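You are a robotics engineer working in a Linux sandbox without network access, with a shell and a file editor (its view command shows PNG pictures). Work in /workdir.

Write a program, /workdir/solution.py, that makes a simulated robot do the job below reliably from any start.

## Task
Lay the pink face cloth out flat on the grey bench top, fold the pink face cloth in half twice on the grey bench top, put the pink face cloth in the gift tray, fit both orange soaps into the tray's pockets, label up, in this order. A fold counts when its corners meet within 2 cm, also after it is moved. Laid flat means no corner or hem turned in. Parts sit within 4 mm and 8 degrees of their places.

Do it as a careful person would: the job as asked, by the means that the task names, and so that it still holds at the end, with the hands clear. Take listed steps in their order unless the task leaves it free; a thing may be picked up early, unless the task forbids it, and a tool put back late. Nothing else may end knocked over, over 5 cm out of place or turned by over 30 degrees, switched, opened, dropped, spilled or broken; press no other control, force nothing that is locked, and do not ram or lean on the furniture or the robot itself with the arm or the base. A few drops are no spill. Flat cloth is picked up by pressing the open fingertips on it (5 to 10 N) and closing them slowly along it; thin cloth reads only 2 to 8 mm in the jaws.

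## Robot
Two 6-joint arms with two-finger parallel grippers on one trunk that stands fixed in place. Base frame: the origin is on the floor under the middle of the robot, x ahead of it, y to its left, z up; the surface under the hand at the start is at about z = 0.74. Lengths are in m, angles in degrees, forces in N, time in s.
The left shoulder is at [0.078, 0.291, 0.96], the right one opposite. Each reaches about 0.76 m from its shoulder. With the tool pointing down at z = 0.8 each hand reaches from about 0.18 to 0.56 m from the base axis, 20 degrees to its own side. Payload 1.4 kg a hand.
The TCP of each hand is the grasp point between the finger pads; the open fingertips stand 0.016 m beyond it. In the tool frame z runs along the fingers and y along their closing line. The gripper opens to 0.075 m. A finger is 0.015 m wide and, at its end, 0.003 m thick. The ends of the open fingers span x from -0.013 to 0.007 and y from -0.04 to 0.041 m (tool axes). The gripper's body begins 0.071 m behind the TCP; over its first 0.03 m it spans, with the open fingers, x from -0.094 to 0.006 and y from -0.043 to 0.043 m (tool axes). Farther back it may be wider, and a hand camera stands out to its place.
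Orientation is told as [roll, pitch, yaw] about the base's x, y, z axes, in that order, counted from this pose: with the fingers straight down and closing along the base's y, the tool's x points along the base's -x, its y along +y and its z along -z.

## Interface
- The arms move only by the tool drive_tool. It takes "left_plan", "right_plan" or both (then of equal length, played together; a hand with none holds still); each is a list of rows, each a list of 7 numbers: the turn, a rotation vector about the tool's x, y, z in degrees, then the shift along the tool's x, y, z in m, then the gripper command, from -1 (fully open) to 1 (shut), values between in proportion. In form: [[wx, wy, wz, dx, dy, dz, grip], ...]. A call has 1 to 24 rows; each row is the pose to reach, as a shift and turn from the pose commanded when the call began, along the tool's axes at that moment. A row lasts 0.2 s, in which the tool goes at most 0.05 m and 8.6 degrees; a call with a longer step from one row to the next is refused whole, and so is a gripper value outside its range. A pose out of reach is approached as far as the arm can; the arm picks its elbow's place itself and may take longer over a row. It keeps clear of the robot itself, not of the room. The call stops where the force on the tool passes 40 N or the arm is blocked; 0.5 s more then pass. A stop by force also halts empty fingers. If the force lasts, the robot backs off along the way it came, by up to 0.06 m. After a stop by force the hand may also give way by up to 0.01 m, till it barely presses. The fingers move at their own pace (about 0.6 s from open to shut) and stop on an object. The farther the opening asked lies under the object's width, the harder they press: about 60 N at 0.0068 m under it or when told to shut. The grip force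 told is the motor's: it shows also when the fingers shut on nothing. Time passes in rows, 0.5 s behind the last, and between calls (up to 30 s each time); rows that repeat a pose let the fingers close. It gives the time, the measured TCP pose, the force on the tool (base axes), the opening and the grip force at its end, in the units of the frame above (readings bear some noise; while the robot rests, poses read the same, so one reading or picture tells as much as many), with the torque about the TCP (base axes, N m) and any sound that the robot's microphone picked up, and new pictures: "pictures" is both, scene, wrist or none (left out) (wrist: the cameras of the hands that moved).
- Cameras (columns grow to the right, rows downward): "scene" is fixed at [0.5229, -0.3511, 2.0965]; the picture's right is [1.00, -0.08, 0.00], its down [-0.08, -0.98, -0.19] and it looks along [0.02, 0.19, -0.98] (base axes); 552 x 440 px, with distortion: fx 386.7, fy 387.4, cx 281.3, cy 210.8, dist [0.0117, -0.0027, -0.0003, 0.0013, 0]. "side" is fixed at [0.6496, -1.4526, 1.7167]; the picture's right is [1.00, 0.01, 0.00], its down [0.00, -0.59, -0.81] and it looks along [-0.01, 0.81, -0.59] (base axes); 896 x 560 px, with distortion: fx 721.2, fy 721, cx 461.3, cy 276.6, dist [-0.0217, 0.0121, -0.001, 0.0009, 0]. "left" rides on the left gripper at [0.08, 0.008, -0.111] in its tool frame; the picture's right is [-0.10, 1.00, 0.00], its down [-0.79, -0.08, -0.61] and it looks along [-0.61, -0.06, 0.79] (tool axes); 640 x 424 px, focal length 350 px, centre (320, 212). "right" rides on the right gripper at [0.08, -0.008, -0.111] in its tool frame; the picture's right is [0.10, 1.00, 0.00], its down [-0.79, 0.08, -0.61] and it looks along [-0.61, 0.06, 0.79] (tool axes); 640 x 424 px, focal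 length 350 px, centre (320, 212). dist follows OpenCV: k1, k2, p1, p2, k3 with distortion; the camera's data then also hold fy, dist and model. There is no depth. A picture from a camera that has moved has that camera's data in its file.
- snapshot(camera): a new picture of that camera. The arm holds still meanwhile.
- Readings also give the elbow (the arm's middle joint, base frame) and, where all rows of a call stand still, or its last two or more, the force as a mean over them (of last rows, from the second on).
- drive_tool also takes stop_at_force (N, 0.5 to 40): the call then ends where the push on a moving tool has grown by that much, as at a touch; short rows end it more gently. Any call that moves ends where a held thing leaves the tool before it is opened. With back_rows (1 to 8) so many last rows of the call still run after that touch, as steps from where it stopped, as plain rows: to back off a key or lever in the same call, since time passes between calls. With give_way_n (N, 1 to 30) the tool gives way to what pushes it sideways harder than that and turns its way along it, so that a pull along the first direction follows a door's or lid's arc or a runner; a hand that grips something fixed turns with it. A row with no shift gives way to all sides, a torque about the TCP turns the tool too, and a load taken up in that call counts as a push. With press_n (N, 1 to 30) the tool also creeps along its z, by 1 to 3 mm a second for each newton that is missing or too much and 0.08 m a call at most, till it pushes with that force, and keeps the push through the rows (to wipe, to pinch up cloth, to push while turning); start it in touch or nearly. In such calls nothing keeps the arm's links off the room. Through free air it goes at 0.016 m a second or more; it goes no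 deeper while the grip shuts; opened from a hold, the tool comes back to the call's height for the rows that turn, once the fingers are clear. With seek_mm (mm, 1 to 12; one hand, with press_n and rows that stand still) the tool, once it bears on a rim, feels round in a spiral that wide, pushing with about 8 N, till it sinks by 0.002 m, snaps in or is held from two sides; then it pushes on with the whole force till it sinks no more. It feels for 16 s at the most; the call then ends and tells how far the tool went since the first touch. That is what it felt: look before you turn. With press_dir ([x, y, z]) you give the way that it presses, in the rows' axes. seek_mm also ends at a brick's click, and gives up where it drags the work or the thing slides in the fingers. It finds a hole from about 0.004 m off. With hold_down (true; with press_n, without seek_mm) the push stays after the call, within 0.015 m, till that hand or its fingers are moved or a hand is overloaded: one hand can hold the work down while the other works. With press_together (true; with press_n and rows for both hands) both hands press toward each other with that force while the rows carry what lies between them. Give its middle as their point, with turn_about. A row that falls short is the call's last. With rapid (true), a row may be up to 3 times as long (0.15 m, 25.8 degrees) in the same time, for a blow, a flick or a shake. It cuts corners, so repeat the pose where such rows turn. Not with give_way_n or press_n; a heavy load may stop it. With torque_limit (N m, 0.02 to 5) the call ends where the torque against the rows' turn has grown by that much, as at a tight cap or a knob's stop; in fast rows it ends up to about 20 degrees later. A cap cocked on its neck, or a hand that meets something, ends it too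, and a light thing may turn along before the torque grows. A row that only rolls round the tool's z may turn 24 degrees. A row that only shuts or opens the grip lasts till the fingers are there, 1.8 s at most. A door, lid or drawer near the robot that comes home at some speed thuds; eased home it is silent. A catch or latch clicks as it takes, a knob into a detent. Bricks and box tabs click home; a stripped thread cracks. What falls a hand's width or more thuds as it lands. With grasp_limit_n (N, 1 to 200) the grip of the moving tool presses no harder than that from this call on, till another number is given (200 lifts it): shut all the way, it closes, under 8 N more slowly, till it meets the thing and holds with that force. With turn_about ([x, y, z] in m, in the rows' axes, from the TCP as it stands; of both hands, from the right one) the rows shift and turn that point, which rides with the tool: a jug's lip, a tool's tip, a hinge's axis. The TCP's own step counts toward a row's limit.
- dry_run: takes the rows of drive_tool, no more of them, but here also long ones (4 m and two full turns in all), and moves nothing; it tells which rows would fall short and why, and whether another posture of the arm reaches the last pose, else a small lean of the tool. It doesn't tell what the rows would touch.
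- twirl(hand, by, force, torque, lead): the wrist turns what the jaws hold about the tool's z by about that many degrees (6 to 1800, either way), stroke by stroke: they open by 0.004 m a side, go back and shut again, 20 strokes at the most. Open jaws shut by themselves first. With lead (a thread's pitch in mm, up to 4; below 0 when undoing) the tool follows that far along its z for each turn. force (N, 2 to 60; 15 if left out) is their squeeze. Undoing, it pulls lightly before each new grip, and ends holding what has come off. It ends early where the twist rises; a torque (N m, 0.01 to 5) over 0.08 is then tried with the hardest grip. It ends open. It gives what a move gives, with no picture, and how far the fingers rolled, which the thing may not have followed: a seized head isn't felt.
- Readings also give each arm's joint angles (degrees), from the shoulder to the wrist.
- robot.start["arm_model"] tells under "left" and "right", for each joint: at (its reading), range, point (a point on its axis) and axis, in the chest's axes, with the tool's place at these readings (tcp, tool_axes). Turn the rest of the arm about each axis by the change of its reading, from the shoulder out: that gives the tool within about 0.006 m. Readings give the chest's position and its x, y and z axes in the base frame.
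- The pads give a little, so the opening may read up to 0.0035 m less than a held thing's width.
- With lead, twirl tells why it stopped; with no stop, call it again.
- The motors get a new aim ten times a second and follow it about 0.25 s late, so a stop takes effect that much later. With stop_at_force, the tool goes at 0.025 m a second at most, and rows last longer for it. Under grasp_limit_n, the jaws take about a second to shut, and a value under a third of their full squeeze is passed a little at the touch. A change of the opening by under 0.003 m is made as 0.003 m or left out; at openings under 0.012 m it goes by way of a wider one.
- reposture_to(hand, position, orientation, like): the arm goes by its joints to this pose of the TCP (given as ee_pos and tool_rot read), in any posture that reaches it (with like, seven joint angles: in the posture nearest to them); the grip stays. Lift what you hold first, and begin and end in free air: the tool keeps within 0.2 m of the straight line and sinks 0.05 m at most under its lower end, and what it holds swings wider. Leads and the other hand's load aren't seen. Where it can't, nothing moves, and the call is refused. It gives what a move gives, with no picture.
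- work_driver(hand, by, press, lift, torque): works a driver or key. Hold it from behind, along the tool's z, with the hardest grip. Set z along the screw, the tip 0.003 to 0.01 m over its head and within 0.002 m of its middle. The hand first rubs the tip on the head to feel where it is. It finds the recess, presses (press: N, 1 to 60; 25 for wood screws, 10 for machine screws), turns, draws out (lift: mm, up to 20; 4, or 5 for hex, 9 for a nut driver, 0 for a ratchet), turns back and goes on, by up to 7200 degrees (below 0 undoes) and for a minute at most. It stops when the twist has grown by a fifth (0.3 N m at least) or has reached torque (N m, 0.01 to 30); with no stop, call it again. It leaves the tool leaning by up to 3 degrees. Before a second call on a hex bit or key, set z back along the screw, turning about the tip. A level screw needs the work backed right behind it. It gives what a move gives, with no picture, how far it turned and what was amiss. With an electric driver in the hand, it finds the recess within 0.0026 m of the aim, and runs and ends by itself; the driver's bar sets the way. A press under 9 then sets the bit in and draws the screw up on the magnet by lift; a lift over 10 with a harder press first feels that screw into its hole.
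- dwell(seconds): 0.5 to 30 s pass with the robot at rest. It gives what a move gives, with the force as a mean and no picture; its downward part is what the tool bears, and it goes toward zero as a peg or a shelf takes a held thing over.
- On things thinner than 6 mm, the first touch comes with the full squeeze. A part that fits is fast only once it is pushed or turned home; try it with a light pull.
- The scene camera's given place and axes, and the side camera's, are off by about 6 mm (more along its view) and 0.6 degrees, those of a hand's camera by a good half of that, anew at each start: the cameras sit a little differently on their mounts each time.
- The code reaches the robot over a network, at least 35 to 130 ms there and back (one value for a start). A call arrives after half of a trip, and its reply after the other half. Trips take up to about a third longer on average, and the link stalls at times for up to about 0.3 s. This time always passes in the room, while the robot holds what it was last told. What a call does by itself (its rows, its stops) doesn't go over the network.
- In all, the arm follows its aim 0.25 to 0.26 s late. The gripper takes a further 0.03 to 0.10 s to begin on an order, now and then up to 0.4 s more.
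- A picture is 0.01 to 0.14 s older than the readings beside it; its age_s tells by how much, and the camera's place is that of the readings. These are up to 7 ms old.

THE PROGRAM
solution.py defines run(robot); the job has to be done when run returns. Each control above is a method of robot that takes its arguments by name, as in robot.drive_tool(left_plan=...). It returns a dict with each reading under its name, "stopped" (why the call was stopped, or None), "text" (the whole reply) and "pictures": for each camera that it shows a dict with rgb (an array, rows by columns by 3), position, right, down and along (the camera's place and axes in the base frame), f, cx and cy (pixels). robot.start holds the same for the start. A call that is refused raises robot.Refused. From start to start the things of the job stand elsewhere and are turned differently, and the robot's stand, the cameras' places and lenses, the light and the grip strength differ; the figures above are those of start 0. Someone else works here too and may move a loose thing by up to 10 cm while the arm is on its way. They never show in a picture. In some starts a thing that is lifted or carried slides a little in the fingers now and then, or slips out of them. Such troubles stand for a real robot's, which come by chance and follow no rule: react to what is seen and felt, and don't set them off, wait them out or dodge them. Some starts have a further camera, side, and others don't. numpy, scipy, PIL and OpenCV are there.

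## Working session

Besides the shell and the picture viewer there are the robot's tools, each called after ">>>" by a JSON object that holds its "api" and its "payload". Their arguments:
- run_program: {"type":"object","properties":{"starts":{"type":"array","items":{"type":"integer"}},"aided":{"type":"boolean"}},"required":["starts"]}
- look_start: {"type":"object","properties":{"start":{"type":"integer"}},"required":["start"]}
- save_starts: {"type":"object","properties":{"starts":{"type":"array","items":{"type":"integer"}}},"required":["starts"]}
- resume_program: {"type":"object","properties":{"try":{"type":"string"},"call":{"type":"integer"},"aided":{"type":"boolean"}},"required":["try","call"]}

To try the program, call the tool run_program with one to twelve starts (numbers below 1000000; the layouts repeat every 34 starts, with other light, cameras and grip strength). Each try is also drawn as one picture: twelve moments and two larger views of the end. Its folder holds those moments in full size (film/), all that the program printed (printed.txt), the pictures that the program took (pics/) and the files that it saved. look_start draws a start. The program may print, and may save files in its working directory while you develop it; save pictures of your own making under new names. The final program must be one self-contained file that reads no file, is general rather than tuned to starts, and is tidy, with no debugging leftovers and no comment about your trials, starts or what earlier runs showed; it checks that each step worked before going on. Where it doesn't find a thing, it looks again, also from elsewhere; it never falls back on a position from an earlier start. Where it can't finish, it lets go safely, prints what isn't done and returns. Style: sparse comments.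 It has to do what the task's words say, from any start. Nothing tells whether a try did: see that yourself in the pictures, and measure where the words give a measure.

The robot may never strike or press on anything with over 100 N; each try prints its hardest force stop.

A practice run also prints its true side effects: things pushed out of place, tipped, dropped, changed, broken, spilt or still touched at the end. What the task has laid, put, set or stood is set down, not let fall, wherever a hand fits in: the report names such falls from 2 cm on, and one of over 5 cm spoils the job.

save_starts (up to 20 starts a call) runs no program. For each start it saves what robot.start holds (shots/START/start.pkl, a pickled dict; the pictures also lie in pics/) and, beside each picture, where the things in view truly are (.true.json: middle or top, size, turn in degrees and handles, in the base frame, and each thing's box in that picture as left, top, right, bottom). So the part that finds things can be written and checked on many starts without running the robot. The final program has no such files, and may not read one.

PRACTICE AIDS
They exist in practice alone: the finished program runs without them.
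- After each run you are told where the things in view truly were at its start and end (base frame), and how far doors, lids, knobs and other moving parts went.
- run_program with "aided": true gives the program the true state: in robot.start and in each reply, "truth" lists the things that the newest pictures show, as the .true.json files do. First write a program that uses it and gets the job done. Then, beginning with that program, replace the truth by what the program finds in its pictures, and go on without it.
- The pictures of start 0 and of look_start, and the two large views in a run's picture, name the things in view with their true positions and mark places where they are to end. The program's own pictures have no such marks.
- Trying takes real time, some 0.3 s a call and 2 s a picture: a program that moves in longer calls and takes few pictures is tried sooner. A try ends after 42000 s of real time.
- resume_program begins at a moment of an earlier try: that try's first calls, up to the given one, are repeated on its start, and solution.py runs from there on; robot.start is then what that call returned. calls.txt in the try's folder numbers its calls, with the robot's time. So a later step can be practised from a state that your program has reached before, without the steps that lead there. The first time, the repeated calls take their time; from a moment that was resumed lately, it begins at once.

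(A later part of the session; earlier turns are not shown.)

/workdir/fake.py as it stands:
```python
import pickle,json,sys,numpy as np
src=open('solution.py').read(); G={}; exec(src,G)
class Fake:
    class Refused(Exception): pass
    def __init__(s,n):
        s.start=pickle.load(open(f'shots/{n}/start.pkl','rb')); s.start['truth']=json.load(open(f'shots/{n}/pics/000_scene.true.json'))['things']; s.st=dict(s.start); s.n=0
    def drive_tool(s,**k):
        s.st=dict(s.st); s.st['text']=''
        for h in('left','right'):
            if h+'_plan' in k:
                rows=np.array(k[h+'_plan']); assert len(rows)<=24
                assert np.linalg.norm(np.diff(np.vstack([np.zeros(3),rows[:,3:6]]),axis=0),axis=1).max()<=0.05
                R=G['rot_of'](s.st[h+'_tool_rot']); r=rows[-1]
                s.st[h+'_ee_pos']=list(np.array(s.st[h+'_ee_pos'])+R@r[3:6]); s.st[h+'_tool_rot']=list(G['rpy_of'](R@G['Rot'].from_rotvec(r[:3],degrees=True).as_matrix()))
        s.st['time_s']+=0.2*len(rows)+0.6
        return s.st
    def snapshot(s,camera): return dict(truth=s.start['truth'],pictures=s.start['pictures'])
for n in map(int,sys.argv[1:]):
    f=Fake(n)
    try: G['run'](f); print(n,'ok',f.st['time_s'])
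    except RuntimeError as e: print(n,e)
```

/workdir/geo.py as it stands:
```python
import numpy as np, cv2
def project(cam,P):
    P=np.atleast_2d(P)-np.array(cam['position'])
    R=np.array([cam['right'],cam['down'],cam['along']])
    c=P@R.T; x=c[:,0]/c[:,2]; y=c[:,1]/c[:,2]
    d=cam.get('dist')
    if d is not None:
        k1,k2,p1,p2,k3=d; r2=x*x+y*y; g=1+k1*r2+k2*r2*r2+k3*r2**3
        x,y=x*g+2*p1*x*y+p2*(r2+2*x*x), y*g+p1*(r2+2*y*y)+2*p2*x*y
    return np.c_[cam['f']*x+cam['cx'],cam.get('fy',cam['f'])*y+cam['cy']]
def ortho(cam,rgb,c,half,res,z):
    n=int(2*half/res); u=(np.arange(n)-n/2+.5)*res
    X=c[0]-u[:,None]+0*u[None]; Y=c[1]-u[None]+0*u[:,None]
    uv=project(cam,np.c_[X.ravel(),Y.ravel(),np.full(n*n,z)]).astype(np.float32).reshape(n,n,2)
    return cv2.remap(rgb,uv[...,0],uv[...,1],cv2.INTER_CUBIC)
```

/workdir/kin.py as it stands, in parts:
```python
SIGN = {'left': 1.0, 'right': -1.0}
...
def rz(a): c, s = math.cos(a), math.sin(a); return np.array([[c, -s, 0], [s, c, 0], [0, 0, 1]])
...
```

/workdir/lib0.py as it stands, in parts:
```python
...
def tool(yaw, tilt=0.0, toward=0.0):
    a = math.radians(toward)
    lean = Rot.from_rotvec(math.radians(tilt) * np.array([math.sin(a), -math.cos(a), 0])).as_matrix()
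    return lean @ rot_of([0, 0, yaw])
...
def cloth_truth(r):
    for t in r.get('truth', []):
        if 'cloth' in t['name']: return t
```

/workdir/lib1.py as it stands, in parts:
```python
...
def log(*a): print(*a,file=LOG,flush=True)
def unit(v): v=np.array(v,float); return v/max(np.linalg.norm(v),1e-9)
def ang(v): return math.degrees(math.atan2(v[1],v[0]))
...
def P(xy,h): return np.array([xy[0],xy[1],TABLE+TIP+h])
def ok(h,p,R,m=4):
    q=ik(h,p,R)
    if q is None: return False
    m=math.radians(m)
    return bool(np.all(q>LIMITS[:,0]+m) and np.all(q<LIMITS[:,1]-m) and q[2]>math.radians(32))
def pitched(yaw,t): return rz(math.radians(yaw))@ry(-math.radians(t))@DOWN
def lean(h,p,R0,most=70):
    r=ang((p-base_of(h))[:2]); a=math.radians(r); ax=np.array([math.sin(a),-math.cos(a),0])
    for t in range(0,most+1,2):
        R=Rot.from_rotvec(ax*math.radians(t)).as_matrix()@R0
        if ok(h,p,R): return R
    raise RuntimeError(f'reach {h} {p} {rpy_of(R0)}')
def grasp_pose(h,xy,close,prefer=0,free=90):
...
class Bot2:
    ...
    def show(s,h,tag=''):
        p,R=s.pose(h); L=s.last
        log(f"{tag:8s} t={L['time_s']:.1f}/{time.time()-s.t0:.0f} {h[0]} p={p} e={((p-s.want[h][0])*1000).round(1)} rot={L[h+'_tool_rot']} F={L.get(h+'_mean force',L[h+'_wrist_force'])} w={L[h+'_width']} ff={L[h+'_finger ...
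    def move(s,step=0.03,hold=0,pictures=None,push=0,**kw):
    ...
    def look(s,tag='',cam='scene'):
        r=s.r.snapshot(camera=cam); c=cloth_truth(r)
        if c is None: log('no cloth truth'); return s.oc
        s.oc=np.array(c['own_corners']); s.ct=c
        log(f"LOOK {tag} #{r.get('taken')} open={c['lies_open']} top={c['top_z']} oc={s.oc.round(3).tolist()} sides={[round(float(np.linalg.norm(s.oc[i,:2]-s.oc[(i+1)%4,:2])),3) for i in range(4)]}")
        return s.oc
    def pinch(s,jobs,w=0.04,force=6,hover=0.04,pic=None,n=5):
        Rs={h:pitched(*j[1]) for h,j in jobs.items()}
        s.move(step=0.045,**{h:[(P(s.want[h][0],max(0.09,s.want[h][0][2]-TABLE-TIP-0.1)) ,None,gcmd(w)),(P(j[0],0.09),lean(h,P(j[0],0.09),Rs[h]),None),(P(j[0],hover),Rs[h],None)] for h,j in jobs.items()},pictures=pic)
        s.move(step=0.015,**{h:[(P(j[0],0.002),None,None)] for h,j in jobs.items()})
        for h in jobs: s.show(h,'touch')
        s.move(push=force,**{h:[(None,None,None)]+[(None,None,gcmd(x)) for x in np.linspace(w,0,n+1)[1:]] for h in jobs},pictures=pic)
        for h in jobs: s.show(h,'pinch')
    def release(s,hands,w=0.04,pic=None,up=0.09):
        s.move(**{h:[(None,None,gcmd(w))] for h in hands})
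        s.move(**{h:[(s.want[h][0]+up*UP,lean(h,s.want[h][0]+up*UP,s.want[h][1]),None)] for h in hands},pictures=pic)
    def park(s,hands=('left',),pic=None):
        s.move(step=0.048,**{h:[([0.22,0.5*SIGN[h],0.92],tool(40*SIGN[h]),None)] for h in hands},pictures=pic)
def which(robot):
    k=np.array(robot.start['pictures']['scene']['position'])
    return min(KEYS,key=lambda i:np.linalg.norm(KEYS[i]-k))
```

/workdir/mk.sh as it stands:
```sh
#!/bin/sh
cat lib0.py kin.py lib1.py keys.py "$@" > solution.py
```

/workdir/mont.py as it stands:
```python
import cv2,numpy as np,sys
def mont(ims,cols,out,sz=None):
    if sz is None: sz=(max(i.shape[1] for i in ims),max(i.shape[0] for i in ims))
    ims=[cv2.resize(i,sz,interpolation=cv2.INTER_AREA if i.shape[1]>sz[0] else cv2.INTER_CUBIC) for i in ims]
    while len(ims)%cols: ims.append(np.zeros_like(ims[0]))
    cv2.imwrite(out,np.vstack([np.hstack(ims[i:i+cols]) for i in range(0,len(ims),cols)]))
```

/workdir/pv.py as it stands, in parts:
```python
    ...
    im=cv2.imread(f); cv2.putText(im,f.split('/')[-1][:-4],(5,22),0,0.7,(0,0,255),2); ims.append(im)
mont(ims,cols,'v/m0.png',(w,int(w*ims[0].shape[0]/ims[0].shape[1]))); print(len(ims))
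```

```bash
cd /workdir; cat > ov.py <<'E'
import sys,glob,cv2,json,re
from mont import mont
from geo import *
run=sys.argv[1]; cols=int(sys.argv[2]); c=eval(sys.argv[3]) if len(sys.argv)>3 else (0.42,0.17); px=int(sys.argv[4]) if len(sys.argv)>4 else 300
ims=[]
for d in sorted(glob.glob('runs/'+run+'*/'),key=lambda s:int(re.findall(r'start(\d+)',s)[0])):
    for f in sorted(glob.glob(d+'pics/*_scene.png'))[1:]:
        cam=json.load(open(f[:-3]+'json')) if glob.glob(f[:-3]+'json') else json.load(open(d+'pics/000_scene.json'))
        im=ortho(cam,cv2.imread(f),c,0.27,0.54/px,0.743)
        cv2.putText(im,re.findall(r'start(\d+)',d)[0]+':'+f.split('/')[-1][:3],(5,20),0,0.6,(0,0,255),2); ims.append(im)
mont(ims,cols,'v/m0.png'); print(len(ims))
E
python3 ov.py 005 8 "(0.42,0.17)" 240
```

```text
33
```

View /workdir/v/m0.png

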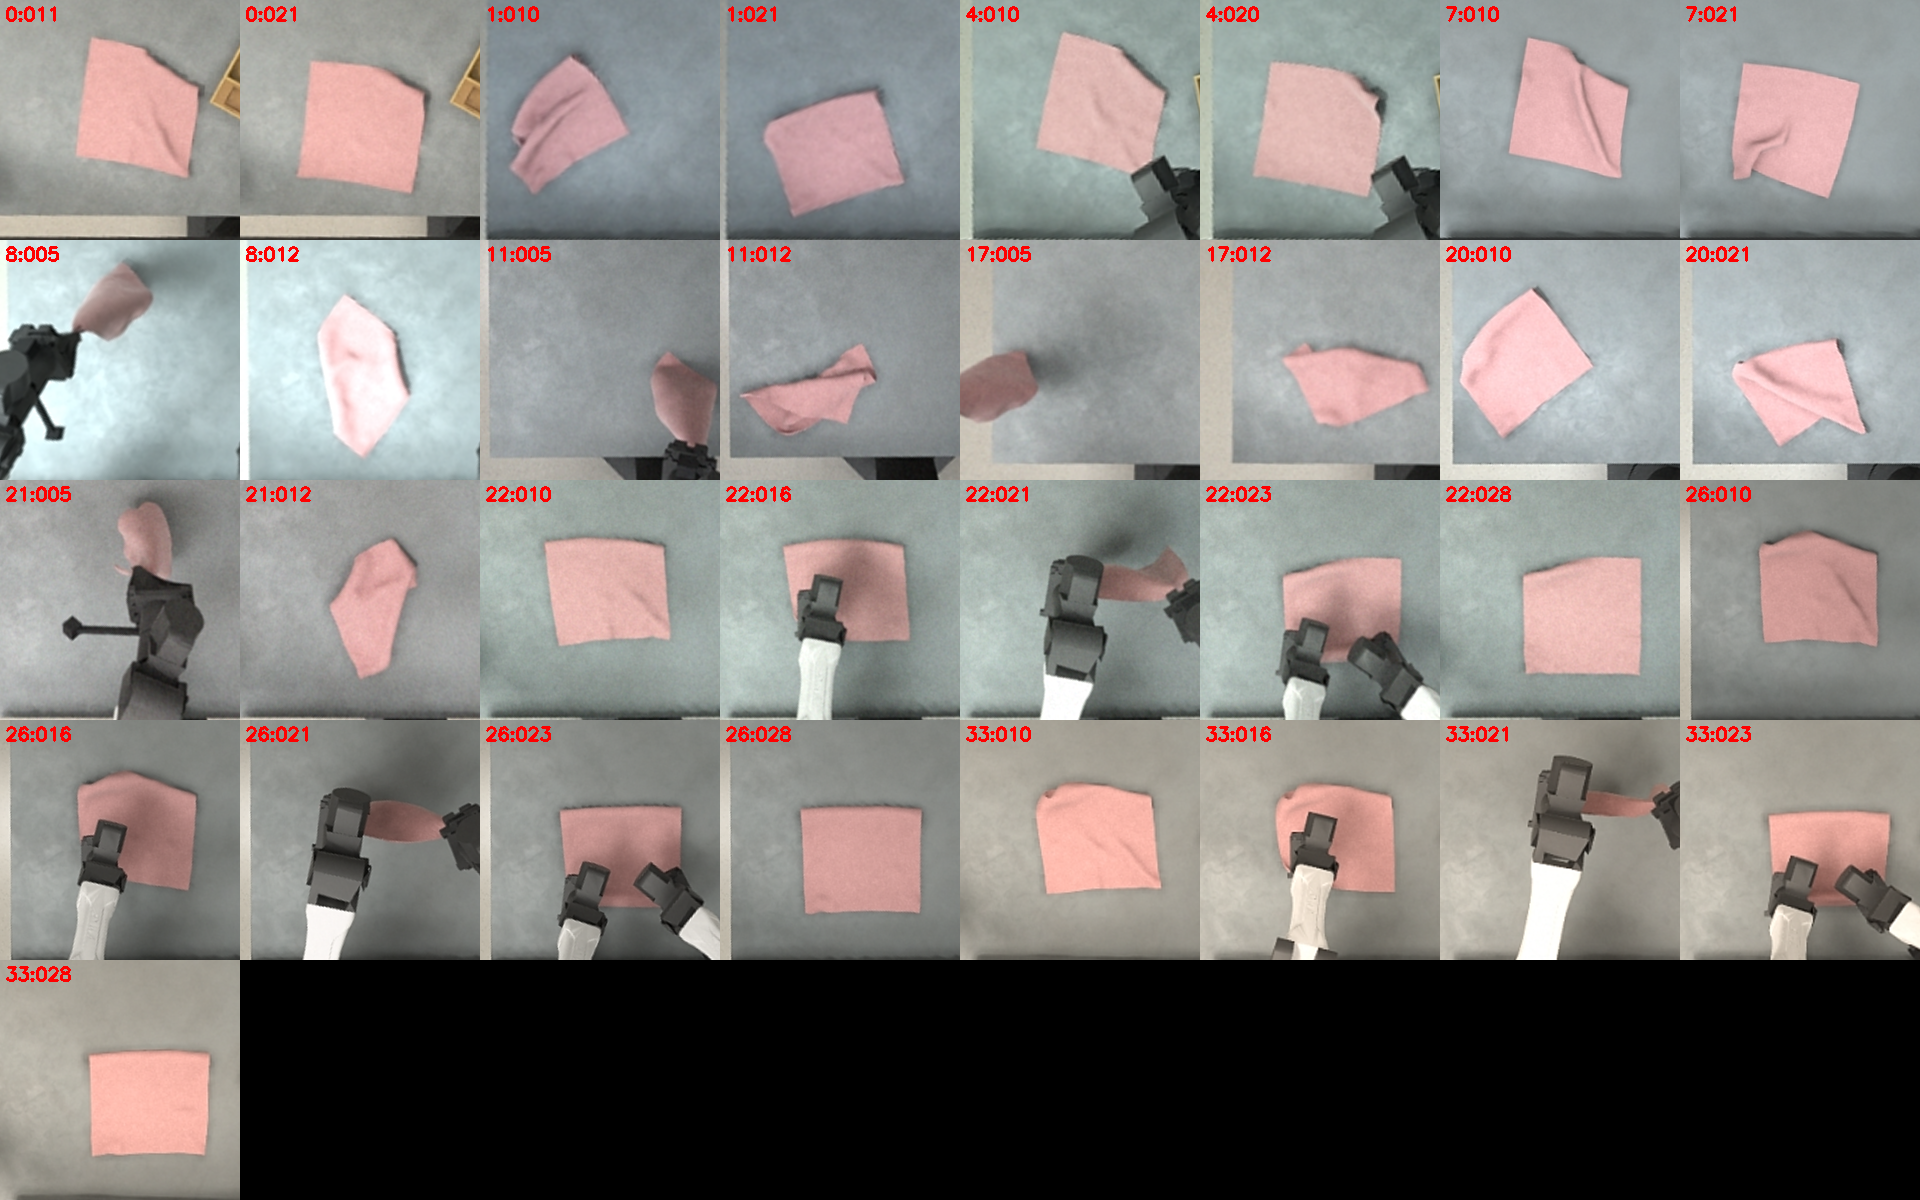

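```bash
cd /workdir; python3 - <<'E'
s=open('lib1.py').read()
s=s.replace("""for x in np.linspace(w,0,n+1)[1:]] for h in jobs},pictures=pic)""","""for x in np.linspace(w,0,n+1)[1:]]+[(None,None,None)] for h in jobs},pictures=pic)""")
open('lib1.py','w').write(s)
E
cat > e4.py <<'E'
S=0.26
SQ=np.array([[1,1],[-1,1],[-1,-1],[1,-1]])*S/2
def fit_sq(oc):
    best=None
    for idx in [(0,1,2,3),(0,1,2),(1,2,3),(0,2,3),(0,1,3),(0,1),(1,2),(2,3),(0,3),(0,2),(1,3)]:
        i=list(idx); A=SQ[i]-SQ[i].mean(0); B=oc[i,:2]-oc[i,:2].mean(0)
        a=math.atan2((A[:,0]*B[:,1]-A[:,1]*B[:,0]).sum(),(A*B).sum()); R=rz(a)[:2,:2]
        Q=(SQ-SQ[i].mean(0))@R.T+oc[i,:2].mean(0); e=np.linalg.norm(Q-oc[:,:2],axis=1); c=np.minimum(e,0.03).sum()+0.01*e.sum()
        if best is None or c<best[0]: best=(c,Q,e)
    return best[1:]
def carry(b,h,pts,yaw,step=0.02,pic=None,t=0):
    b.move(step=step,**{h:[(P(xy,z),lean(h,P(xy,z),pitched(yaw,t)),None) for xy,z in pts]},pictures=pic); b.show(h,'carry')
def pull(b,k,to,z=0.02,h='left'):
    oc=b.oc; c=np.array(b.ct['centre'][:2]); d=unit(c-oc[k,:2]); xy=oc[k,:2]+0.02*d
    y0,t=grasp_pose(h,xy,ang(d)+90); b.pinch({h:(xy,(y0,t))}); to=np.array(to); d=unit(to-xy); L=np.linalg.norm(to-xy)
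    carry(b,h,[(xy+d*min(0.01,L/3),z),(to-d*min(0.02,L/3),z),(to,0.004)],y0); b.release([h]); b.park([h]); b.look(f'pull{k}')
def untuck(b,k,Q,var):
    n=unit(b.oc[k,:2]-Q[k]); f=np.linalg.norm(b.oc[k,:2]-Q[k])/2; m=(b.oc[k,:2]+Q[k])/2
    if var==0: xy=m+0.010*n; close=ang(n); H=f+0.03; D=f+0.02
    if var==1: xy=m+(f+0.025)*n; close=ang(n); H=2*f+0.04; D=f+0.03
    if var==2: xy=m+0.02*n; close=ang(n)+90; H=f+0.04; D=f+0.03
    y0,t=grasp_pose('left',xy,close); b.pinch({'left':(xy,(y0,t))},pic='wrist')
    carry(b,'left',[(xy+0.3*D*n,H)],y0,pic='wrist')
    carry(b,'left',[(xy+0.5*D*n,H*0.6),(xy+D*n,0.008)],y0,pic='wrist'); b.release(['left']); b.park(); b.look(f'untuck{k} var{var} f={f:.3f}')
def arc(a,c,top,end=0.012):
    return [(a+(c-a)*(1-math.cos(u))/2, end*u/math.pi+top*math.sin(u)) for u in np.linspace(0,math.pi,9)[1:]]
def gaps(b,pairs): log('GAPS',[round(float(np.linalg.norm(b.oc[i,:2]-b.oc[j,:2]))*1000) for i,j in pairs],[((b.oc[i,:2]-b.oc[j,:2])*1000).round().tolist() for i,j in pairs])
def peek(b,c,h='left'):
    p=P(c,0.10); b.move(step=0.048,**{h:[(p,lean(h,p,tool(0)),-1)]},pictures='wrist')
def run(robot):
    b=Bot2(robot); n=which(robot); b.oc=np.array(cloth_truth(robot.start)['own_corners']); b.ct=cloth_truth(robot.start); log('start',n,b.oc.tolist())
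    i=[0,4,7,1,20,8,11,17,21,22,26,33].index(n); var=i%3; fv=i//3
    b.park(list(SIGN))
    pull(b,2,(0.29,0.04),0.03)
    for it in range(5):
        Q,e=fit_sq(b.oc); k=int(np.argmax(e)); log('ERR',e.round(3))
        if e[k]<0.012: break
        mask=cv2.pointPolygonTest
        hidden=e[k]>0.045 and b.oc[k,2]<0.7445 and not getattr(b,'did',None)==k
        if hidden: untuck(b,k,Q,var); b.did=k
        else: pull(b,k,Q[k]+0.015*unit(Q.mean(0)-Q[k])); b.did=None
    oc=b.oc[:,:2].copy(); u=unit(oc[1]+oc[2]-oc[0]-oc[3]); v=unit(oc[2]+oc[3]-oc[0]-oc[1])
    if fv in (0,1):
        ins=0.012; xy=(oc[0]+oc[3])/2+ins*u; to=(oc[1]+oc[2])/2-ins*u
        y0,t=grasp_pose('left',xy,ang(u),free=20); b.pinch({'left':(xy,(y0,t))},pic='wrist')
        A=arc(xy,to,[0.09,0.05][fv]); carry(b,'left',A[:4],y0,pic='both'); carry(b,'left',A[4:],y0,pic='both'); b.release(['left'],pic='wrist')
    if fv==2:
        for k,j in((3,2),(0,1)):
            d=unit(oc.mean(0)-oc[k]); xy=b.oc[k,:2]+0.02*d; to=oc[j]+0.02*unit(oc.mean(0)-oc[j])
            y0,t=grasp_pose('left',xy,ang(d)+90); b.pinch({'left':(xy,(y0,t))})
            carry(b,'left',arc(xy,to,0.06),y0,pic='wrist'); b.release(['left'],pic='wrist')
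            if k==3: b.park(); b.look('half')
    if fv==3:
        jobs={}; to={}
        for h,k,j,sg in(('left',0,1,1),('right',3,2,-1)):
            xy=oc[k]+0.012*u+sg*0.03*v; to[h]=oc[j]-0.012*u+sg*0.03*v; jobs[h]=(xy,grasp_pose(h,xy,ang(u)))
        b.pinch(jobs,pic='wrist')
        b.move(step=0.02,pictures='both',**{h:[(P(xy,z),lean(h,P(xy,z),pitched(*jobs[h][1])),None) for xy,z in arc(jobs[h][0],to[h],0.08)] for h in SIGN})
        b.release(list(SIGN),pic='wrist')
    b.park(list(SIGN)); b.look('fold1'); gaps(b,[(0,1),(3,2)])
    o=b.oc[:,:2]; ins=0.015
    xy=(o[0]+o[1])/2-0.06*u+ins*v; to=(o[2]+o[3])/2-0.06*u-ins*v
    y0,t=grasp_pose('left',xy,ang(v),free=20); b.pinch({'left':(xy,(y0,t))},w=0.05,pic='wrist')
    carry(b,'left',arc(xy,to,0.08,0.018),y0,pic='both'); b.release(['left'],w=0.05,pic='wrist')
    b.park(); b.look('fold2'); gaps(b,[(0,1),(3,2),(0,3),(1,2),(0,2),(1,3)])
    c=np.array(b.ct['centre'][:2]); peek(b,c)
    if var==0: xy=c; close=ang(u); w=0.075
    if var==1: xy=c; close=ang(v); w=0.075
    if var==2: xy=c+0.045*u; close=ang(u); w=0.075
    y0,t=grasp_pose('left',xy,close,free=20); b.pinch({'left':(xy,(y0,t))},w=w,pic='wrist',n=8,force=8)
    carry(b,'left',[(xy,0.11)],y0,pic='both'); b.look('carry','side'); to=xy+[0.05,0.1]
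    carry(b,'left',[(to,0.11),(to,0.012)],y0,pic='wrist'); b.release(['left'],w=0.075,pic='wrist')
    b.park(); b.look('moved'); gaps(b,[(0,1),(3,2),(0,3),(1,2),(0,2),(1,3)])
E
./mk.sh e4.py; python3 fake.py 0 4 7 1 20 8 11 17 21 22 26 33
```

```text
0 no grasp left [0.6468 0.2077]
4 reach left [0.6386 0.1799 0.7919] [  0.       0.     110.2039]
7 reach left [0.6165 0.2182 0.7919] [  0.       0.     110.5095]
1 ok 144.80000000000004
20 ok 145.60000000000002
8 reach left [0.6162 0.2106 0.7944] [  0.       0.     109.4915]
11 ok 157.40000000000003
17 no grasp left [0.6616 0.1218]
21 ok 156.00000000000006
22 no grasp right [0.6057 0.2194]
26 no grasp right [0.6077 0.1709]
33 no grasp right [0.6113 0.2226]
```

```bash
cd /workdir; python3 - <<'E'
s=open('lib1.py').read()
s=s.replace("""    for t in range(0,most+1,2):
        R=Rot.from_rotvec(ax*math.radians(t)).as_matrix()@R0
        if ok(h,p,R): return R
""","""    for dy in (0,10,-10,20,-20,30,-30,45,-45):
        for t in range(0,most+1,2):
            R=Rot.from_rotvec(ax*math.radians(t)).as_matrix()@rz(math.radians(dy))@R0
            if ok(h,p,R): return R
""")
open('lib1.py','w').write(s)
s=open('e4.py').read()
s=s.replace("pull(b,2,(0.29,0.04),0.03)","pull(b,2,(0.27,0.03),0.03)")
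open('e4.py','w').write(s)
E
./mk.sh e4.py; python3 fake.py 0 4 7 8
```

```text
0 no grasp left [0.6468 0.2077]
4 ok 150.8
7 ok 146.4
8 ok 146.60000000000002
```

>>> {"api": "run_program", "payload": {"starts": [0,4,7,1,20,8,11,17,21,22,26,33], "aided": true}}

```text
start 0: the program ran to its end; ended at 130 s after 55 calls; force stops 0; side effects: none; picture: runs/006_start0/film.png
truly, at the start (base frame, m): pink face cloth middle [0.621, 0.231, 0.757], its own corners [[0.614, 0.257, 0.742], [0.493, 0.218, 0.745], [0.547, 0.137, 0.75], [0.703, 0.164, 0.743]], 41% lying open; grey bench top top [0.595, -0.13, 0.74], turned -90.0 degrees; gift tray top [0.548, -0.199, 0.745], turned 151.0 degrees; wooden gift tray middle [0.521, -0.184, 0.756], turned 151.0 degrees; lemongrass guest soap middle [0.28, -0.236, 0.754], turned -98.0 degrees; lemongrass guest soap middle [0.269, -0.313, 0.754], turned -98.0 degrees; white soap tray middle [0.275, -0.274, 0.744], turned -98.0 degrees
truly, at the end (base frame, m): pink face cloth middle [0.416, 0.173, 0.763], its own corners [[0.374, 0.232, 0.765], [0.403, 0.234, 0.78], [0.355, 0.124, 0.755], [0.461, 0.173, 0.754]], 19% lying open; grey bench top top [0.595, -0.13, 0.74], turned -90.0 degrees; gift tray top [0.546, -0.203, 0.745], turned 152.0 degrees; wooden gift tray middle [0.519, -0.188, 0.756], turned 152.0 degrees; lemongrass guest soap middle [0.28, -0.236, 0.754], turned -98.0 degrees; lemongrass guest soap middle [0.269, -0.313, 0.754], turned -98.0 degrees; white soap tray middle [0.275, -0.274, 0.744], turned -98.0 degrees

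start 4: the program crashed; ended at 167 s after 62 calls; force stops 0; side effects: none; picture: runs/006_start4/film.png
truly, at the start (base frame, m): pink face cloth middle [0.625, 0.208, 0.755], its own corners [[0.624, 0.242, 0.742], [0.502, 0.247, 0.746], [0.527, 0.112, 0.743], [0.686, 0.118, 0.743]], 48% lying open; grey bench top top [0.545, -0.18, 0.74], turned -90.0 degrees; gift tray top [0.438, -0.208, 0.745], turned -79.0 degrees; wooden gift tray middle [0.444, -0.238, 0.756], turned -79.0 degrees; lemongrass guest soap middle [0.237, -0.267, 0.754], turned -87.0 degrees; lemongrass guest soap middle [0.241, -0.345, 0.754], turned -87.0 degrees; white soap tray middle [0.239, -0.306, 0.744], turned -87.0 degrees
truly, at the end (base frame, m): pink face cloth middle [0.371, -0.094, 0.762], its own corners [[0.448, -0.143, 0.751], [0.403, -0.194, 0.743], [0.3, -0.098, 0.744], [0.318, -0.143, 0.769]], 28% lying open; grey bench top top [0.545, -0.18, 0.74], turned -90.0 degrees; gift tray top [0.44, -0.295, 0.745], turned -71.0 degrees; wooden gift tray middle [0.451, -0.324, 0.756], turned -71.0 degrees; lemongrass guest soap middle [0.237, -0.267, 0.754], turned -87.0 degrees; lemongrass guest soap middle [0.241, -0.345, 0.754], turned -87.0 degrees; white soap tray middle [0.239, -0.306, 0.744], turned -87.0 degrees
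Traceback (most recent call last):
  File "solution.py", line 268, in run
    y0,t=grasp_pose('left',xy,ang(v),free=20); b.pinch({'left':(xy,(y0,t))},w=0.05,pic='wrist')
         ~~~~~~~~~~^^^^^^^^^^^^^^^^^^^^^^^^^^
  File "solution.py", line 123, in grasp_pose
    if best is None: raise RuntimeError(f'no grasp {h} {xy}')
                     ^^^^^^^^^^^^^^^^^^^^^^^^^^^^^^^^^^^^^^^^
RuntimeError: no grasp left [ 0.4705 -0.1661]

start 7: the program crashed; ended at 89 s after 34 calls; force stops 0; side effects: none; picture: runs/006_start7/film.png
truly, at the start (base frame, m): pink face cloth middle [0.592, 0.236, 0.757], its own corners [[0.582, 0.262, 0.743], [0.467, 0.206, 0.746], [0.527, 0.141, 0.753], [0.682, 0.186, 0.743]], 40% lying open; grey bench top top [0.545, -0.13, 0.74], turned -90.0 degrees; gift tray top [0.512, -0.282, 0.745], turned -116.0 degrees; wooden gift tray middle [0.499, -0.31, 0.756], turned -116.0 degrees; lemongrass guest soap middle [0.248, -0.222, 0.754], turned -95.0 degrees; lemongrass guest soap middle [0.241, -0.3, 0.754], turned -95.0 degrees; white soap tray middle [0.244, -0.261, 0.744], turned -95.0 degrees
truly, at the end (base frame, m): pink face cloth middle [0.539, -0.029, 0.745], its own corners [[0.686, 0.074, 0.745], [0.424, 0.117, 0.746], [0.413, -0.147, 0.745], [0.578, -0.13, 0.743]], 89% lying open; grey bench top top [0.545, -0.13, 0.74], turned -90.0 degrees; gift tray top [0.512, -0.282, 0.745], turned -116.0 degrees; wooden gift tray middle [0.499, -0.31, 0.756], turned -116.0 degrees; lemongrass guest soap middle [0.248, -0.222, 0.754], turned -95.0 degrees; lemongrass guest soap middle [0.241, -0.3, 0.754], turned -95.0 degrees; white soap tray middle [0.244, -0.261, 0.744], turned -95.0 degrees
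Traceback (most recent call last):
  File "solution.py", line 245, in run
    if hidden: untuck(b,k,Q,var); b.did=k
               ~~~~~~^^^^^^^^^^^
  File "solution.py", line 227, in untuck
    y0,t=grasp_pose('left',xy,close); b.pinch({'left':(xy,(y0,t))},pic='wrist')
         ~~~~~~~~~~^^^^^^^^^^^^^^^^^
  File "solution.py", line 123, in grasp_pose
    if best is None: raise RuntimeError(f'no grasp {h} {xy}')
                     ^^^^^^^^^^^^^^^^^^^^^^^^^^^^^^^^^^^^^^^^
RuntimeError: no grasp left [ 0.6025 -0.1433]

start 1: the program ran to its end; ended at 131 s after 54 calls; force stops 0; side effects: none; picture: runs/006_start1/film.png
truly, at the start (base frame, m): pink face cloth middle [0.524, 0.221, 0.757], its own corners [[0.512, 0.242, 0.743], [0.402, 0.179, 0.75], [0.48, 0.116, 0.748], [0.617, 0.178, 0.743]], 40% lying open; grey bench top top [0.545, -0.18, 0.74], turned -90.0 degrees; gift tray top [0.403, -0.285, 0.745], turned -84.0 degrees; wooden gift tray middle [0.406, -0.315, 0.756], turned -84.0 degrees; lemongrass guest soap middle [0.24, -0.281, 0.754], turned -90.0 degrees; lemongrass guest soap middle [0.24, -0.359, 0.754], turned -90.0 degrees; white soap tray middle [0.24, -0.32, 0.744], turned -90.0 degrees
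truly, at the end (base frame, m): pink face cloth middle [0.416, 0.194, 0.759], its own corners [[0.397, 0.128, 0.78], [0.39, 0.155, 0.782], [0.391, 0.112, 0.746], [0.429, 0.193, 0.763]], 25% lying open; grey bench top top [0.545, -0.18, 0.74], turned -90.0 degrees; gift tray top [0.403, -0.285, 0.745], turned -84.0 degrees; wooden gift tray middle [0.406, -0.315, 0.756], turned -84.0 degrees; lemongrass guest soap middle [0.24, -0.281, 0.754], turned -90.0 degrees; lemongrass guest soap middle [0.24, -0.359, 0.754], turned -90.0 degrees; white soap tray middle [0.24, -0.32, 0.744], turned -90.0 degrees

start 20: the program crashed; ended at 62 s after 26 calls; force stops 0; side effects: none; picture: runs/006_start20/film.png
truly, at the start (base frame, m): pink face cloth middle [0.581, 0.247, 0.755], its own corners [[0.58, 0.279, 0.742], [0.459, 0.284, 0.748], [0.482, 0.154, 0.743], [0.641, 0.157, 0.743]], 47% lying open; grey bench top top [0.595, -0.18, 0.74], turned -90.0 degrees; gift tray top [0.473, -0.265, 0.745], turned -90.0 degrees; wooden gift tray middle [0.473, -0.296, 0.756], turned -90.0 degrees; lemongrass guest soap middle [0.282, -0.262, 0.754], turned -102.0 degrees; lemongrass guest soap middle [0.266, -0.338, 0.754], turned -102.0 degrees; white soap tray middle [0.274, -0.3, 0.744], turned -102.0 degrees
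truly, at the end (base frame, m): pink face cloth middle [0.453, -0.099, 0.756], its own corners [[0.6, -0.106, 0.743], [0.389, -0.009, 0.746], [0.331, -0.104, 0.743], [0.508, -0.147, 0.743]], 43% lying open; grey bench top top [0.595, -0.18, 0.74], turned -90.0 degrees; gift tray top [0.473, -0.265, 0.745], turned -90.0 degrees; wooden gift tray middle [0.473, -0.296, 0.756], turned -90.0 degrees; lemongrass guest soap middle [0.282, -0.262, 0.754], turned -102.0 degrees; lemongrass guest soap middle [0.266, -0.338, 0.754], turned -102.0 degrees; white soap tray middle [0.274, -0.3, 0.744], turned -102.0 degrees
Traceback (most recent call last):
  File "solution.py", line 245, in run
    if hidden: untuck(b,k,Q,var); b.did=k
               ~~~~~~^^^^^^^^^^^
  File "solution.py", line 227, in untuck
    y0,t=grasp_pose('left',xy,close); b.pinch({'left':(xy,(y0,t))},pic='wrist')
         ~~~~~~~~~~^^^^^^^^^^^^^^^^^
  File "solution.py", line 123, in grasp_pose
    if best is None: raise RuntimeError(f'no grasp {h} {xy}')
                     ^^^^^^^^^^^^^^^^^^^^^^^^^^^^^^^^^^^^^^^^
RuntimeError: no grasp left [ 0.5085 -0.122 ]

start 8: the program crashed; ended at 92 s after 35 calls; force stops 0; side effects: none; picture: runs/006_start8/film.png
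truly, at the start (base frame, m): pink face cloth middle [0.598, 0.228, 0.756], its own corners [[0.598, 0.267, 0.743], [0.469, 0.212, 0.75], [0.531, 0.127, 0.745], [0.693, 0.175, 0.744]], 43% lying open; grey bench top top [0.545, -0.18, 0.74], turned -90.0 degrees; gift tray top [0.481, -0.342, 0.745], turned 159.0 degrees; wooden gift tray middle [0.452, -0.33, 0.756], turned 159.0 degrees; lemongrass guest soap middle [0.235, -0.284, 0.754], turned -98.0 degrees; lemongrass guest soap middle [0.224, -0.362, 0.754], turned -98.0 degrees; white soap tray middle [0.23, -0.323, 0.744], turned -98.0 degrees
truly, at the end (base frame, m): pink face cloth middle [0.564, -0.025, 0.747], its own corners [[0.634, 0.145, 0.744], [0.394, 0.028, 0.746], [0.523, -0.188, 0.746], [0.61, -0.11, 0.748]], 80% lying open; grey bench top top [0.545, -0.18, 0.74], turned -90.0 degrees; gift tray top [0.481, -0.342, 0.745], turned 159.0 degrees; wooden gift tray middle [0.452, -0.33, 0.756], turned 159.0 degrees; lemongrass guest soap middle [0.235, -0.284, 0.754], turned -98.0 degrees; lemongrass guest soap middle [0.224, -0.362, 0.754], turned -98.0 degrees; white soap tray middle [0.23, -0.323, 0.744], turned -98.0 degrees
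Traceback (most recent call last):
  File "solution.py", line 246, in run
    else: pull(b,k,Q[k]+0.015*unit(Q.mean(0)-Q[k])); b.did=None
          ~~~~^^^^^^^^^^^^^^^^^^^^^^^^^^^^^^^^^^^^^
  File "solution.py", line 220, in pull
    y0,t=grasp_pose(h,xy,ang(d)+90); b.pinch({h:(xy,(y0,t))}); to=np.array(to); d=unit(to-xy); L=np.linalg.norm(to-xy)
         ~~~~~~~~~~^^^^^^^^^^^^^^^^
  File "solution.py", line 123, in grasp_pose
    if best is None: raise RuntimeError(f'no grasp {h} {xy}')
                     ^^^^^^^^^^^^^^^^^^^^^^^^^^^^^^^^^^^^^^^^
RuntimeError: no grasp left [ 0.6005 -0.0924]

start 11: the program crashed; ended at 95 s after 35 calls; force stops 0; side effects: none; picture: runs/006_start11/film.png
truly, at the start (base frame, m): pink face cloth middle [0.587, 0.236, 0.757], its own corners [[0.582, 0.262, 0.743], [0.458, 0.246, 0.749], [0.508, 0.158, 0.747], [0.655, 0.157, 0.743]], 40% lying open; grey bench top top [0.595, -0.18, 0.74], turned -90.0 degrees; gift tray top [0.488, -0.293, 0.745], turned -78.0 degrees; wooden gift tray middle [0.495, -0.323, 0.756], turned -78.0 degrees; lemongrass guest soap middle [0.3, -0.281, 0.754], turned -99.0 degrees; lemongrass guest soap middle [0.289, -0.358, 0.754], turned -99.0 degrees; white soap tray middle [0.295, -0.319, 0.744], turned -99.0 degrees
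truly, at the end (base frame, m): pink face cloth middle [0.639, -0.047, 0.746], its own corners [[0.748, 0.099, 0.743], [0.489, 0.036, 0.745], [0.581, -0.213, 0.743], [0.699, -0.078, 0.771]], 74% lying open; grey bench top top [0.595, -0.18, 0.74], turned -90.0 degrees; gift tray top [0.488, -0.293, 0.745], turned -78.0 degrees; wooden gift tray middle [0.495, -0.323, 0.756], turned -78.0 degrees; lemongrass guest soap middle [0.3, -0.281, 0.754], turned -99.0 degrees; lemongrass guest soap middle [0.289, -0.358, 0.754], turned -99.0 degrees; white soap tray middle [0.295, -0.319, 0.744], turned -99.0 degrees
Traceback (most recent call last):
  File "solution.py", line 246, in run
    else: pull(b,k,Q[k]+0.015*unit(Q.mean(0)-Q[k])); b.did=None
          ~~~~^^^^^^^^^^^^^^^^^^^^^^^^^^^^^^^^^^^^^
  File "solution.py", line 220, in pull
    y0,t=grasp_pose(h,xy,ang(d)+90); b.pinch({h:(xy,(y0,t))}); to=np.array(to); d=unit(to-xy); L=np.linalg.norm(to-xy)
         ~~~~~~~~~~^^^^^^^^^^^^^^^^
  File "solution.py", line 123, in grasp_pose
    if best is None: raise RuntimeError(f'no grasp {h} {xy}')
                     ^^^^^^^^^^^^^^^^^^^^^^^^^^^^^^^^^^^^^^^^
RuntimeError: no grasp left [ 0.6812 -0.0688]

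start 17: the program crashed; ended at 117 s after 44 calls; force stops 0; side effects: none; picture: runs/006_start17/film.png
truly, at the start (base frame, m): pink face cloth middle [0.605, 0.187, 0.758], its own corners [[0.597, 0.212, 0.743], [0.477, 0.178, 0.745], [0.516, 0.142, 0.761], [0.68, 0.114, 0.743]], 38% lying open; grey bench top top [0.595, -0.23, 0.74], turned -90.0 degrees; gift tray top [0.544, -0.348, 0.745], turned -177.0 degrees; wooden gift tray middle [0.513, -0.35, 0.756], turned -177.0 degrees; lemongrass guest soap middle [0.294, -0.308, 0.754], turned -85.0 degrees; lemongrass guest soap middle [0.301, -0.386, 0.754], turned -85.0 degrees; white soap tray middle [0.297, -0.347, 0.744], turned -85.0 degrees
truly, at the end (base frame, m): pink face cloth middle [0.455, -0.197, 0.756], its own corners [[0.514, -0.223, 0.743], [0.464, -0.227, 0.744], [0.393, -0.251, 0.743], [0.452, -0.247, 0.765]], 30% lying open; grey bench top top [0.595, -0.23, 0.74], turned -90.0 degrees; gift tray top [0.544, -0.348, 0.745], turned -177.0 degrees; wooden gift tray middle [0.513, -0.35, 0.756], turned -177.0 degrees; lemongrass guest soap middle [0.294, -0.308, 0.754], turned -85.0 degrees; lemongrass guest soap middle [0.301, -0.386, 0.754], turned -85.0 degrees; white soap tray middle [0.297, -0.347, 0.744], turned -85.0 degrees
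Traceback (most recent call last):
  File "solution.py", line 245, in run
    if hidden: untuck(b,k,Q,var); b.did=k
               ~~~~~~^^^^^^^^^^^
  File "solution.py", line 227, in untuck
    y0,t=grasp_pose('left',xy,close); b.pinch({'left':(xy,(y0,t))},pic='wrist')
         ~~~~~~~~~~^^^^^^^^^^^^^^^^^
  File "solution.py", line 123, in grasp_pose
    if best is None: raise RuntimeError(f'no grasp {h} {xy}')
                     ^^^^^^^^^^^^^^^^^^^^^^^^^^^^^^^^^^^^^^^^
RuntimeError: no grasp left [ 0.4681 -0.2517]

start 21: the program crashed; ended at 90 s after 43 calls; force stops 0; side effects: none; picture: runs/006_start21/film.png
truly, at the start (base frame, m): pink face cloth middle [0.557, 0.273, 0.755], its own corners [[0.559, 0.304, 0.742], [0.438, 0.312, 0.748], [0.453, 0.185, 0.743], [0.614, 0.181, 0.743]], 47% lying open; grey bench top top [0.545, -0.13, 0.74], turned -90.0 degrees; gift tray top [0.505, -0.283, 0.745], turned -108.0 degrees; wooden gift tray middle [0.495, -0.313, 0.756], turned -108.0 degrees; lemongrass guest soap middle [0.234, -0.212, 0.754], turned -89.0 degrees; lemongrass guest soap middle [0.236, -0.29, 0.754], turned -89.0 degrees; white soap tray middle [0.235, -0.251, 0.744], turned -89.0 degrees
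truly, at the end (base frame, m): pink face cloth middle [0.617, -0.004, 0.749], its own corners [[0.732, 0.106, 0.743], [0.47, 0.08, 0.746], [0.579, -0.164, 0.745], [0.681, -0.062, 0.758]], 67% lying open; grey bench top top [0.545, -0.13, 0.74], turned -90.0 degrees; gift tray top [0.505, -0.283, 0.745], turned -108.0 degrees; wooden gift tray middle [0.495, -0.313, 0.756], turned -108.0 degrees; lemongrass guest soap middle [0.234, -0.212, 0.754], turned -89.0 degrees; lemongrass guest soap middle [0.236, -0.29, 0.754], turned -89.0 degrees; white soap tray middle [0.235, -0.251, 0.744], turned -89.0 degrees
Traceback (most recent call last):
  File "solution.py", line 246, in run
    else: pull(b,k,Q[k]+0.015*unit(Q.mean(0)-Q[k])); b.did=None
          ~~~~^^^^^^^^^^^^^^^^^^^^^^^^^^^^^^^^^^^^^
  File "solution.py", line 220, in pull
    y0,t=grasp_pose(h,xy,ang(d)+90); b.pinch({h:(xy,(y0,t))}); to=np.array(to); d=unit(to-xy); L=np.linalg.norm(to-xy)
         ~~~~~~~~~~^^^^^^^^^^^^^^^^
  File "solution.py", line 123, in grasp_pose
    if best is None: raise RuntimeError(f'no grasp {h} {xy}')
                     ^^^^^^^^^^^^^^^^^^^^^^^^^^^^^^^^^^^^^^^^
RuntimeError: no grasp left [ 0.6662 -0.0486]

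start 22: the program crashed; ended at 101 s after 35 calls; force stops 0; side effects: none; picture: runs/006_start22/film.png
truly, at the start (base frame, m): pink face cloth middle [0.577, 0.281, 0.757], its own corners [[0.554, 0.291, 0.743], [0.449, 0.281, 0.745], [0.486, 0.268, 0.76], [0.64, 0.197, 0.743]], 36% lying open; grey bench top top [0.545, -0.13, 0.74], turned -90.0 degrees; gift tray top [0.484, -0.338, 0.745], turned 144.0 degrees; wooden gift tray middle [0.459, -0.32, 0.756], turned 144.0 degrees; lemongrass guest soap middle [0.24, -0.231, 0.754], turned -90.0 degrees; lemongrass guest soap middle [0.24, -0.309, 0.754], turned -90.0 degrees; white soap tray middle [0.24, -0.27, 0.744], turned -90.0 degrees
truly, at the end (base frame, m): pink face cloth middle [0.619, -0.006, 0.745], its own corners [[0.713, 0.158, 0.743], [0.465, 0.069, 0.746], [0.553, -0.176, 0.745], [0.592, -0.047, 0.749]], 79% lying open; grey bench top top [0.545, -0.13, 0.74], turned -90.0 degrees; gift tray top [0.484, -0.338, 0.745], turned 144.0 degrees; wooden gift tray middle [0.459, -0.32, 0.756], turned 144.0 degrees; lemongrass guest soap middle [0.24, -0.231, 0.754], turned -90.0 degrees; lemongrass guest soap middle [0.24, -0.309, 0.754], turned -90.0 degrees; white soap tray middle [0.24, -0.27, 0.744], turned -90.0 degrees
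Traceback (most recent call last):
  File "solution.py", line 246, in run
    else: pull(b,k,Q[k]+0.015*unit(Q.mean(0)-Q[k])); b.did=None
          ~~~~^^^^^^^^^^^^^^^^^^^^^^^^^^^^^^^^^^^^^
  File "solution.py", line 220, in pull
    y0,t=grasp_pose(h,xy,ang(d)+90); b.pinch({h:(xy,(y0,t))}); to=np.array(to); d=unit(to-xy); L=np.linalg.norm(to-xy)
         ~~~~~~~~~~^^^^^^^^^^^^^^^^
  File "solution.py", line 123, in grasp_pose
    if best is None: raise RuntimeError(f'no grasp {h} {xy}')
                     ^^^^^^^^^^^^^^^^^^^^^^^^^^^^^^^^^^^^^^^^
RuntimeError: no grasp left [ 0.603  -0.0303]

start 26: the program ran to its end; ended at 193 s after 82 calls; force stops 1, the hardest at 45 N; side effects: none; picture: runs/006_start26/film.png
truly, at the start (base frame, m): pink face cloth middle [0.571, 0.231, 0.758], its own corners [[0.551, 0.254, 0.743], [0.446, 0.227, 0.745], [0.48, 0.222, 0.762], [0.642, 0.149, 0.743]], 35% lying open; grey bench top top [0.545, -0.18, 0.74], turned -90.0 degrees; gift tray top [0.415, -0.39, 0.745], turned 76.0 degrees; wooden gift tray middle [0.422, -0.36, 0.756], turned 76.0 degrees; lemongrass guest soap middle [0.237, -0.279, 0.754], turned -95.0 degrees; lemongrass guest soap middle [0.231, -0.356, 0.754], turned -95.0 degrees; white soap tray middle [0.234, -0.317, 0.744], turned -95.0 degrees
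truly, at the end (base frame, m): pink face cloth middle [0.417, 0.063, 0.762], its own corners [[0.504, 0.097, 0.773], [0.417, 0.147, 0.743], [0.369, 0.033, 0.744], [0.492, -0.001, 0.743]], 26% lying open; grey bench top top [0.545, -0.18, 0.74], turned -90.0 degrees; gift tray top [0.415, -0.39, 0.745], turned 76.0 degrees; wooden gift tray middle [0.422, -0.36, 0.756], turned 76.0 degrees; lemongrass guest soap middle [0.237, -0.279, 0.754], turned -95.0 degrees; lemongrass guest soap middle [0.231, -0.356, 0.754], turned -95.0 degrees; white soap tray middle [0.234, -0.317, 0.744], turned -95.0 degrees

start 33: the program crashed; ended at 123 s after 52 calls; force stops 0; side effects: none; picture: runs/006_start33/film.png
truly, at the start (base frame, m): pink face cloth middle [0.558, 0.271, 0.756], its own corners [[0.548, 0.295, 0.743], [0.43, 0.263, 0.745], [0.481, 0.191, 0.752], [0.643, 0.202, 0.743]], 40% lying open; grey bench top top [0.545, -0.13, 0.74], turned -90.0 degrees; gift tray top [0.461, -0.246, 0.745], turned -119.0 degrees; wooden gift tray middle [0.445, -0.273, 0.756], turned -119.0 degrees; lemongrass guest soap middle [0.232, -0.236, 0.754], turned -103.0 degrees; lemongrass guest soap middle [0.214, -0.312, 0.754], turned -103.0 degrees; white soap tray middle [0.223, -0.274, 0.744], turned -103.0 degrees
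truly, at the end (base frame, m): pink face cloth middle [0.502, 0.139, 0.747], its own corners [[0.588, 0.23, 0.743], [0.354, 0.226, 0.746], [0.432, -0.028, 0.743], [0.596, 0.047, 0.743]], 77% lying open; grey bench top top [0.545, -0.13, 0.74], turned -90.0 degrees; gift tray top [0.461, -0.246, 0.745], turned -119.0 degrees; wooden gift tray middle [0.445, -0.273, 0.756], turned -119.0 degrees; lemongrass guest soap middle [0.232, -0.236, 0.754], turned -103.0 degrees; lemongrass guest soap middle [0.214, -0.312, 0.754], turned -103.0 degrees; white soap tray middle [0.223, -0.274, 0.744], turned -103.0 degrees
Traceback (most recent call last):
  File "solution.py", line 261, in run
    xy=oc[k]+0.012*u+sg*0.03*v; to[h]=oc[j]-0.012*u+sg*0.03*v; jobs[h]=(xy,grasp_pose(h,xy,ang(u)))
                                                                           ~~~~~~~~~~^^^^^^^^^^^^^
  File "solution.py", line 123, in grasp_pose
    if best is None: raise RuntimeError(f'no grasp {h} {xy}')
                     ^^^^^^^^^^^^^^^^^^^^^^^^^^^^^^^^^^^^^^^^
RuntimeError: no grasp right [0.5784 0.0741]
```

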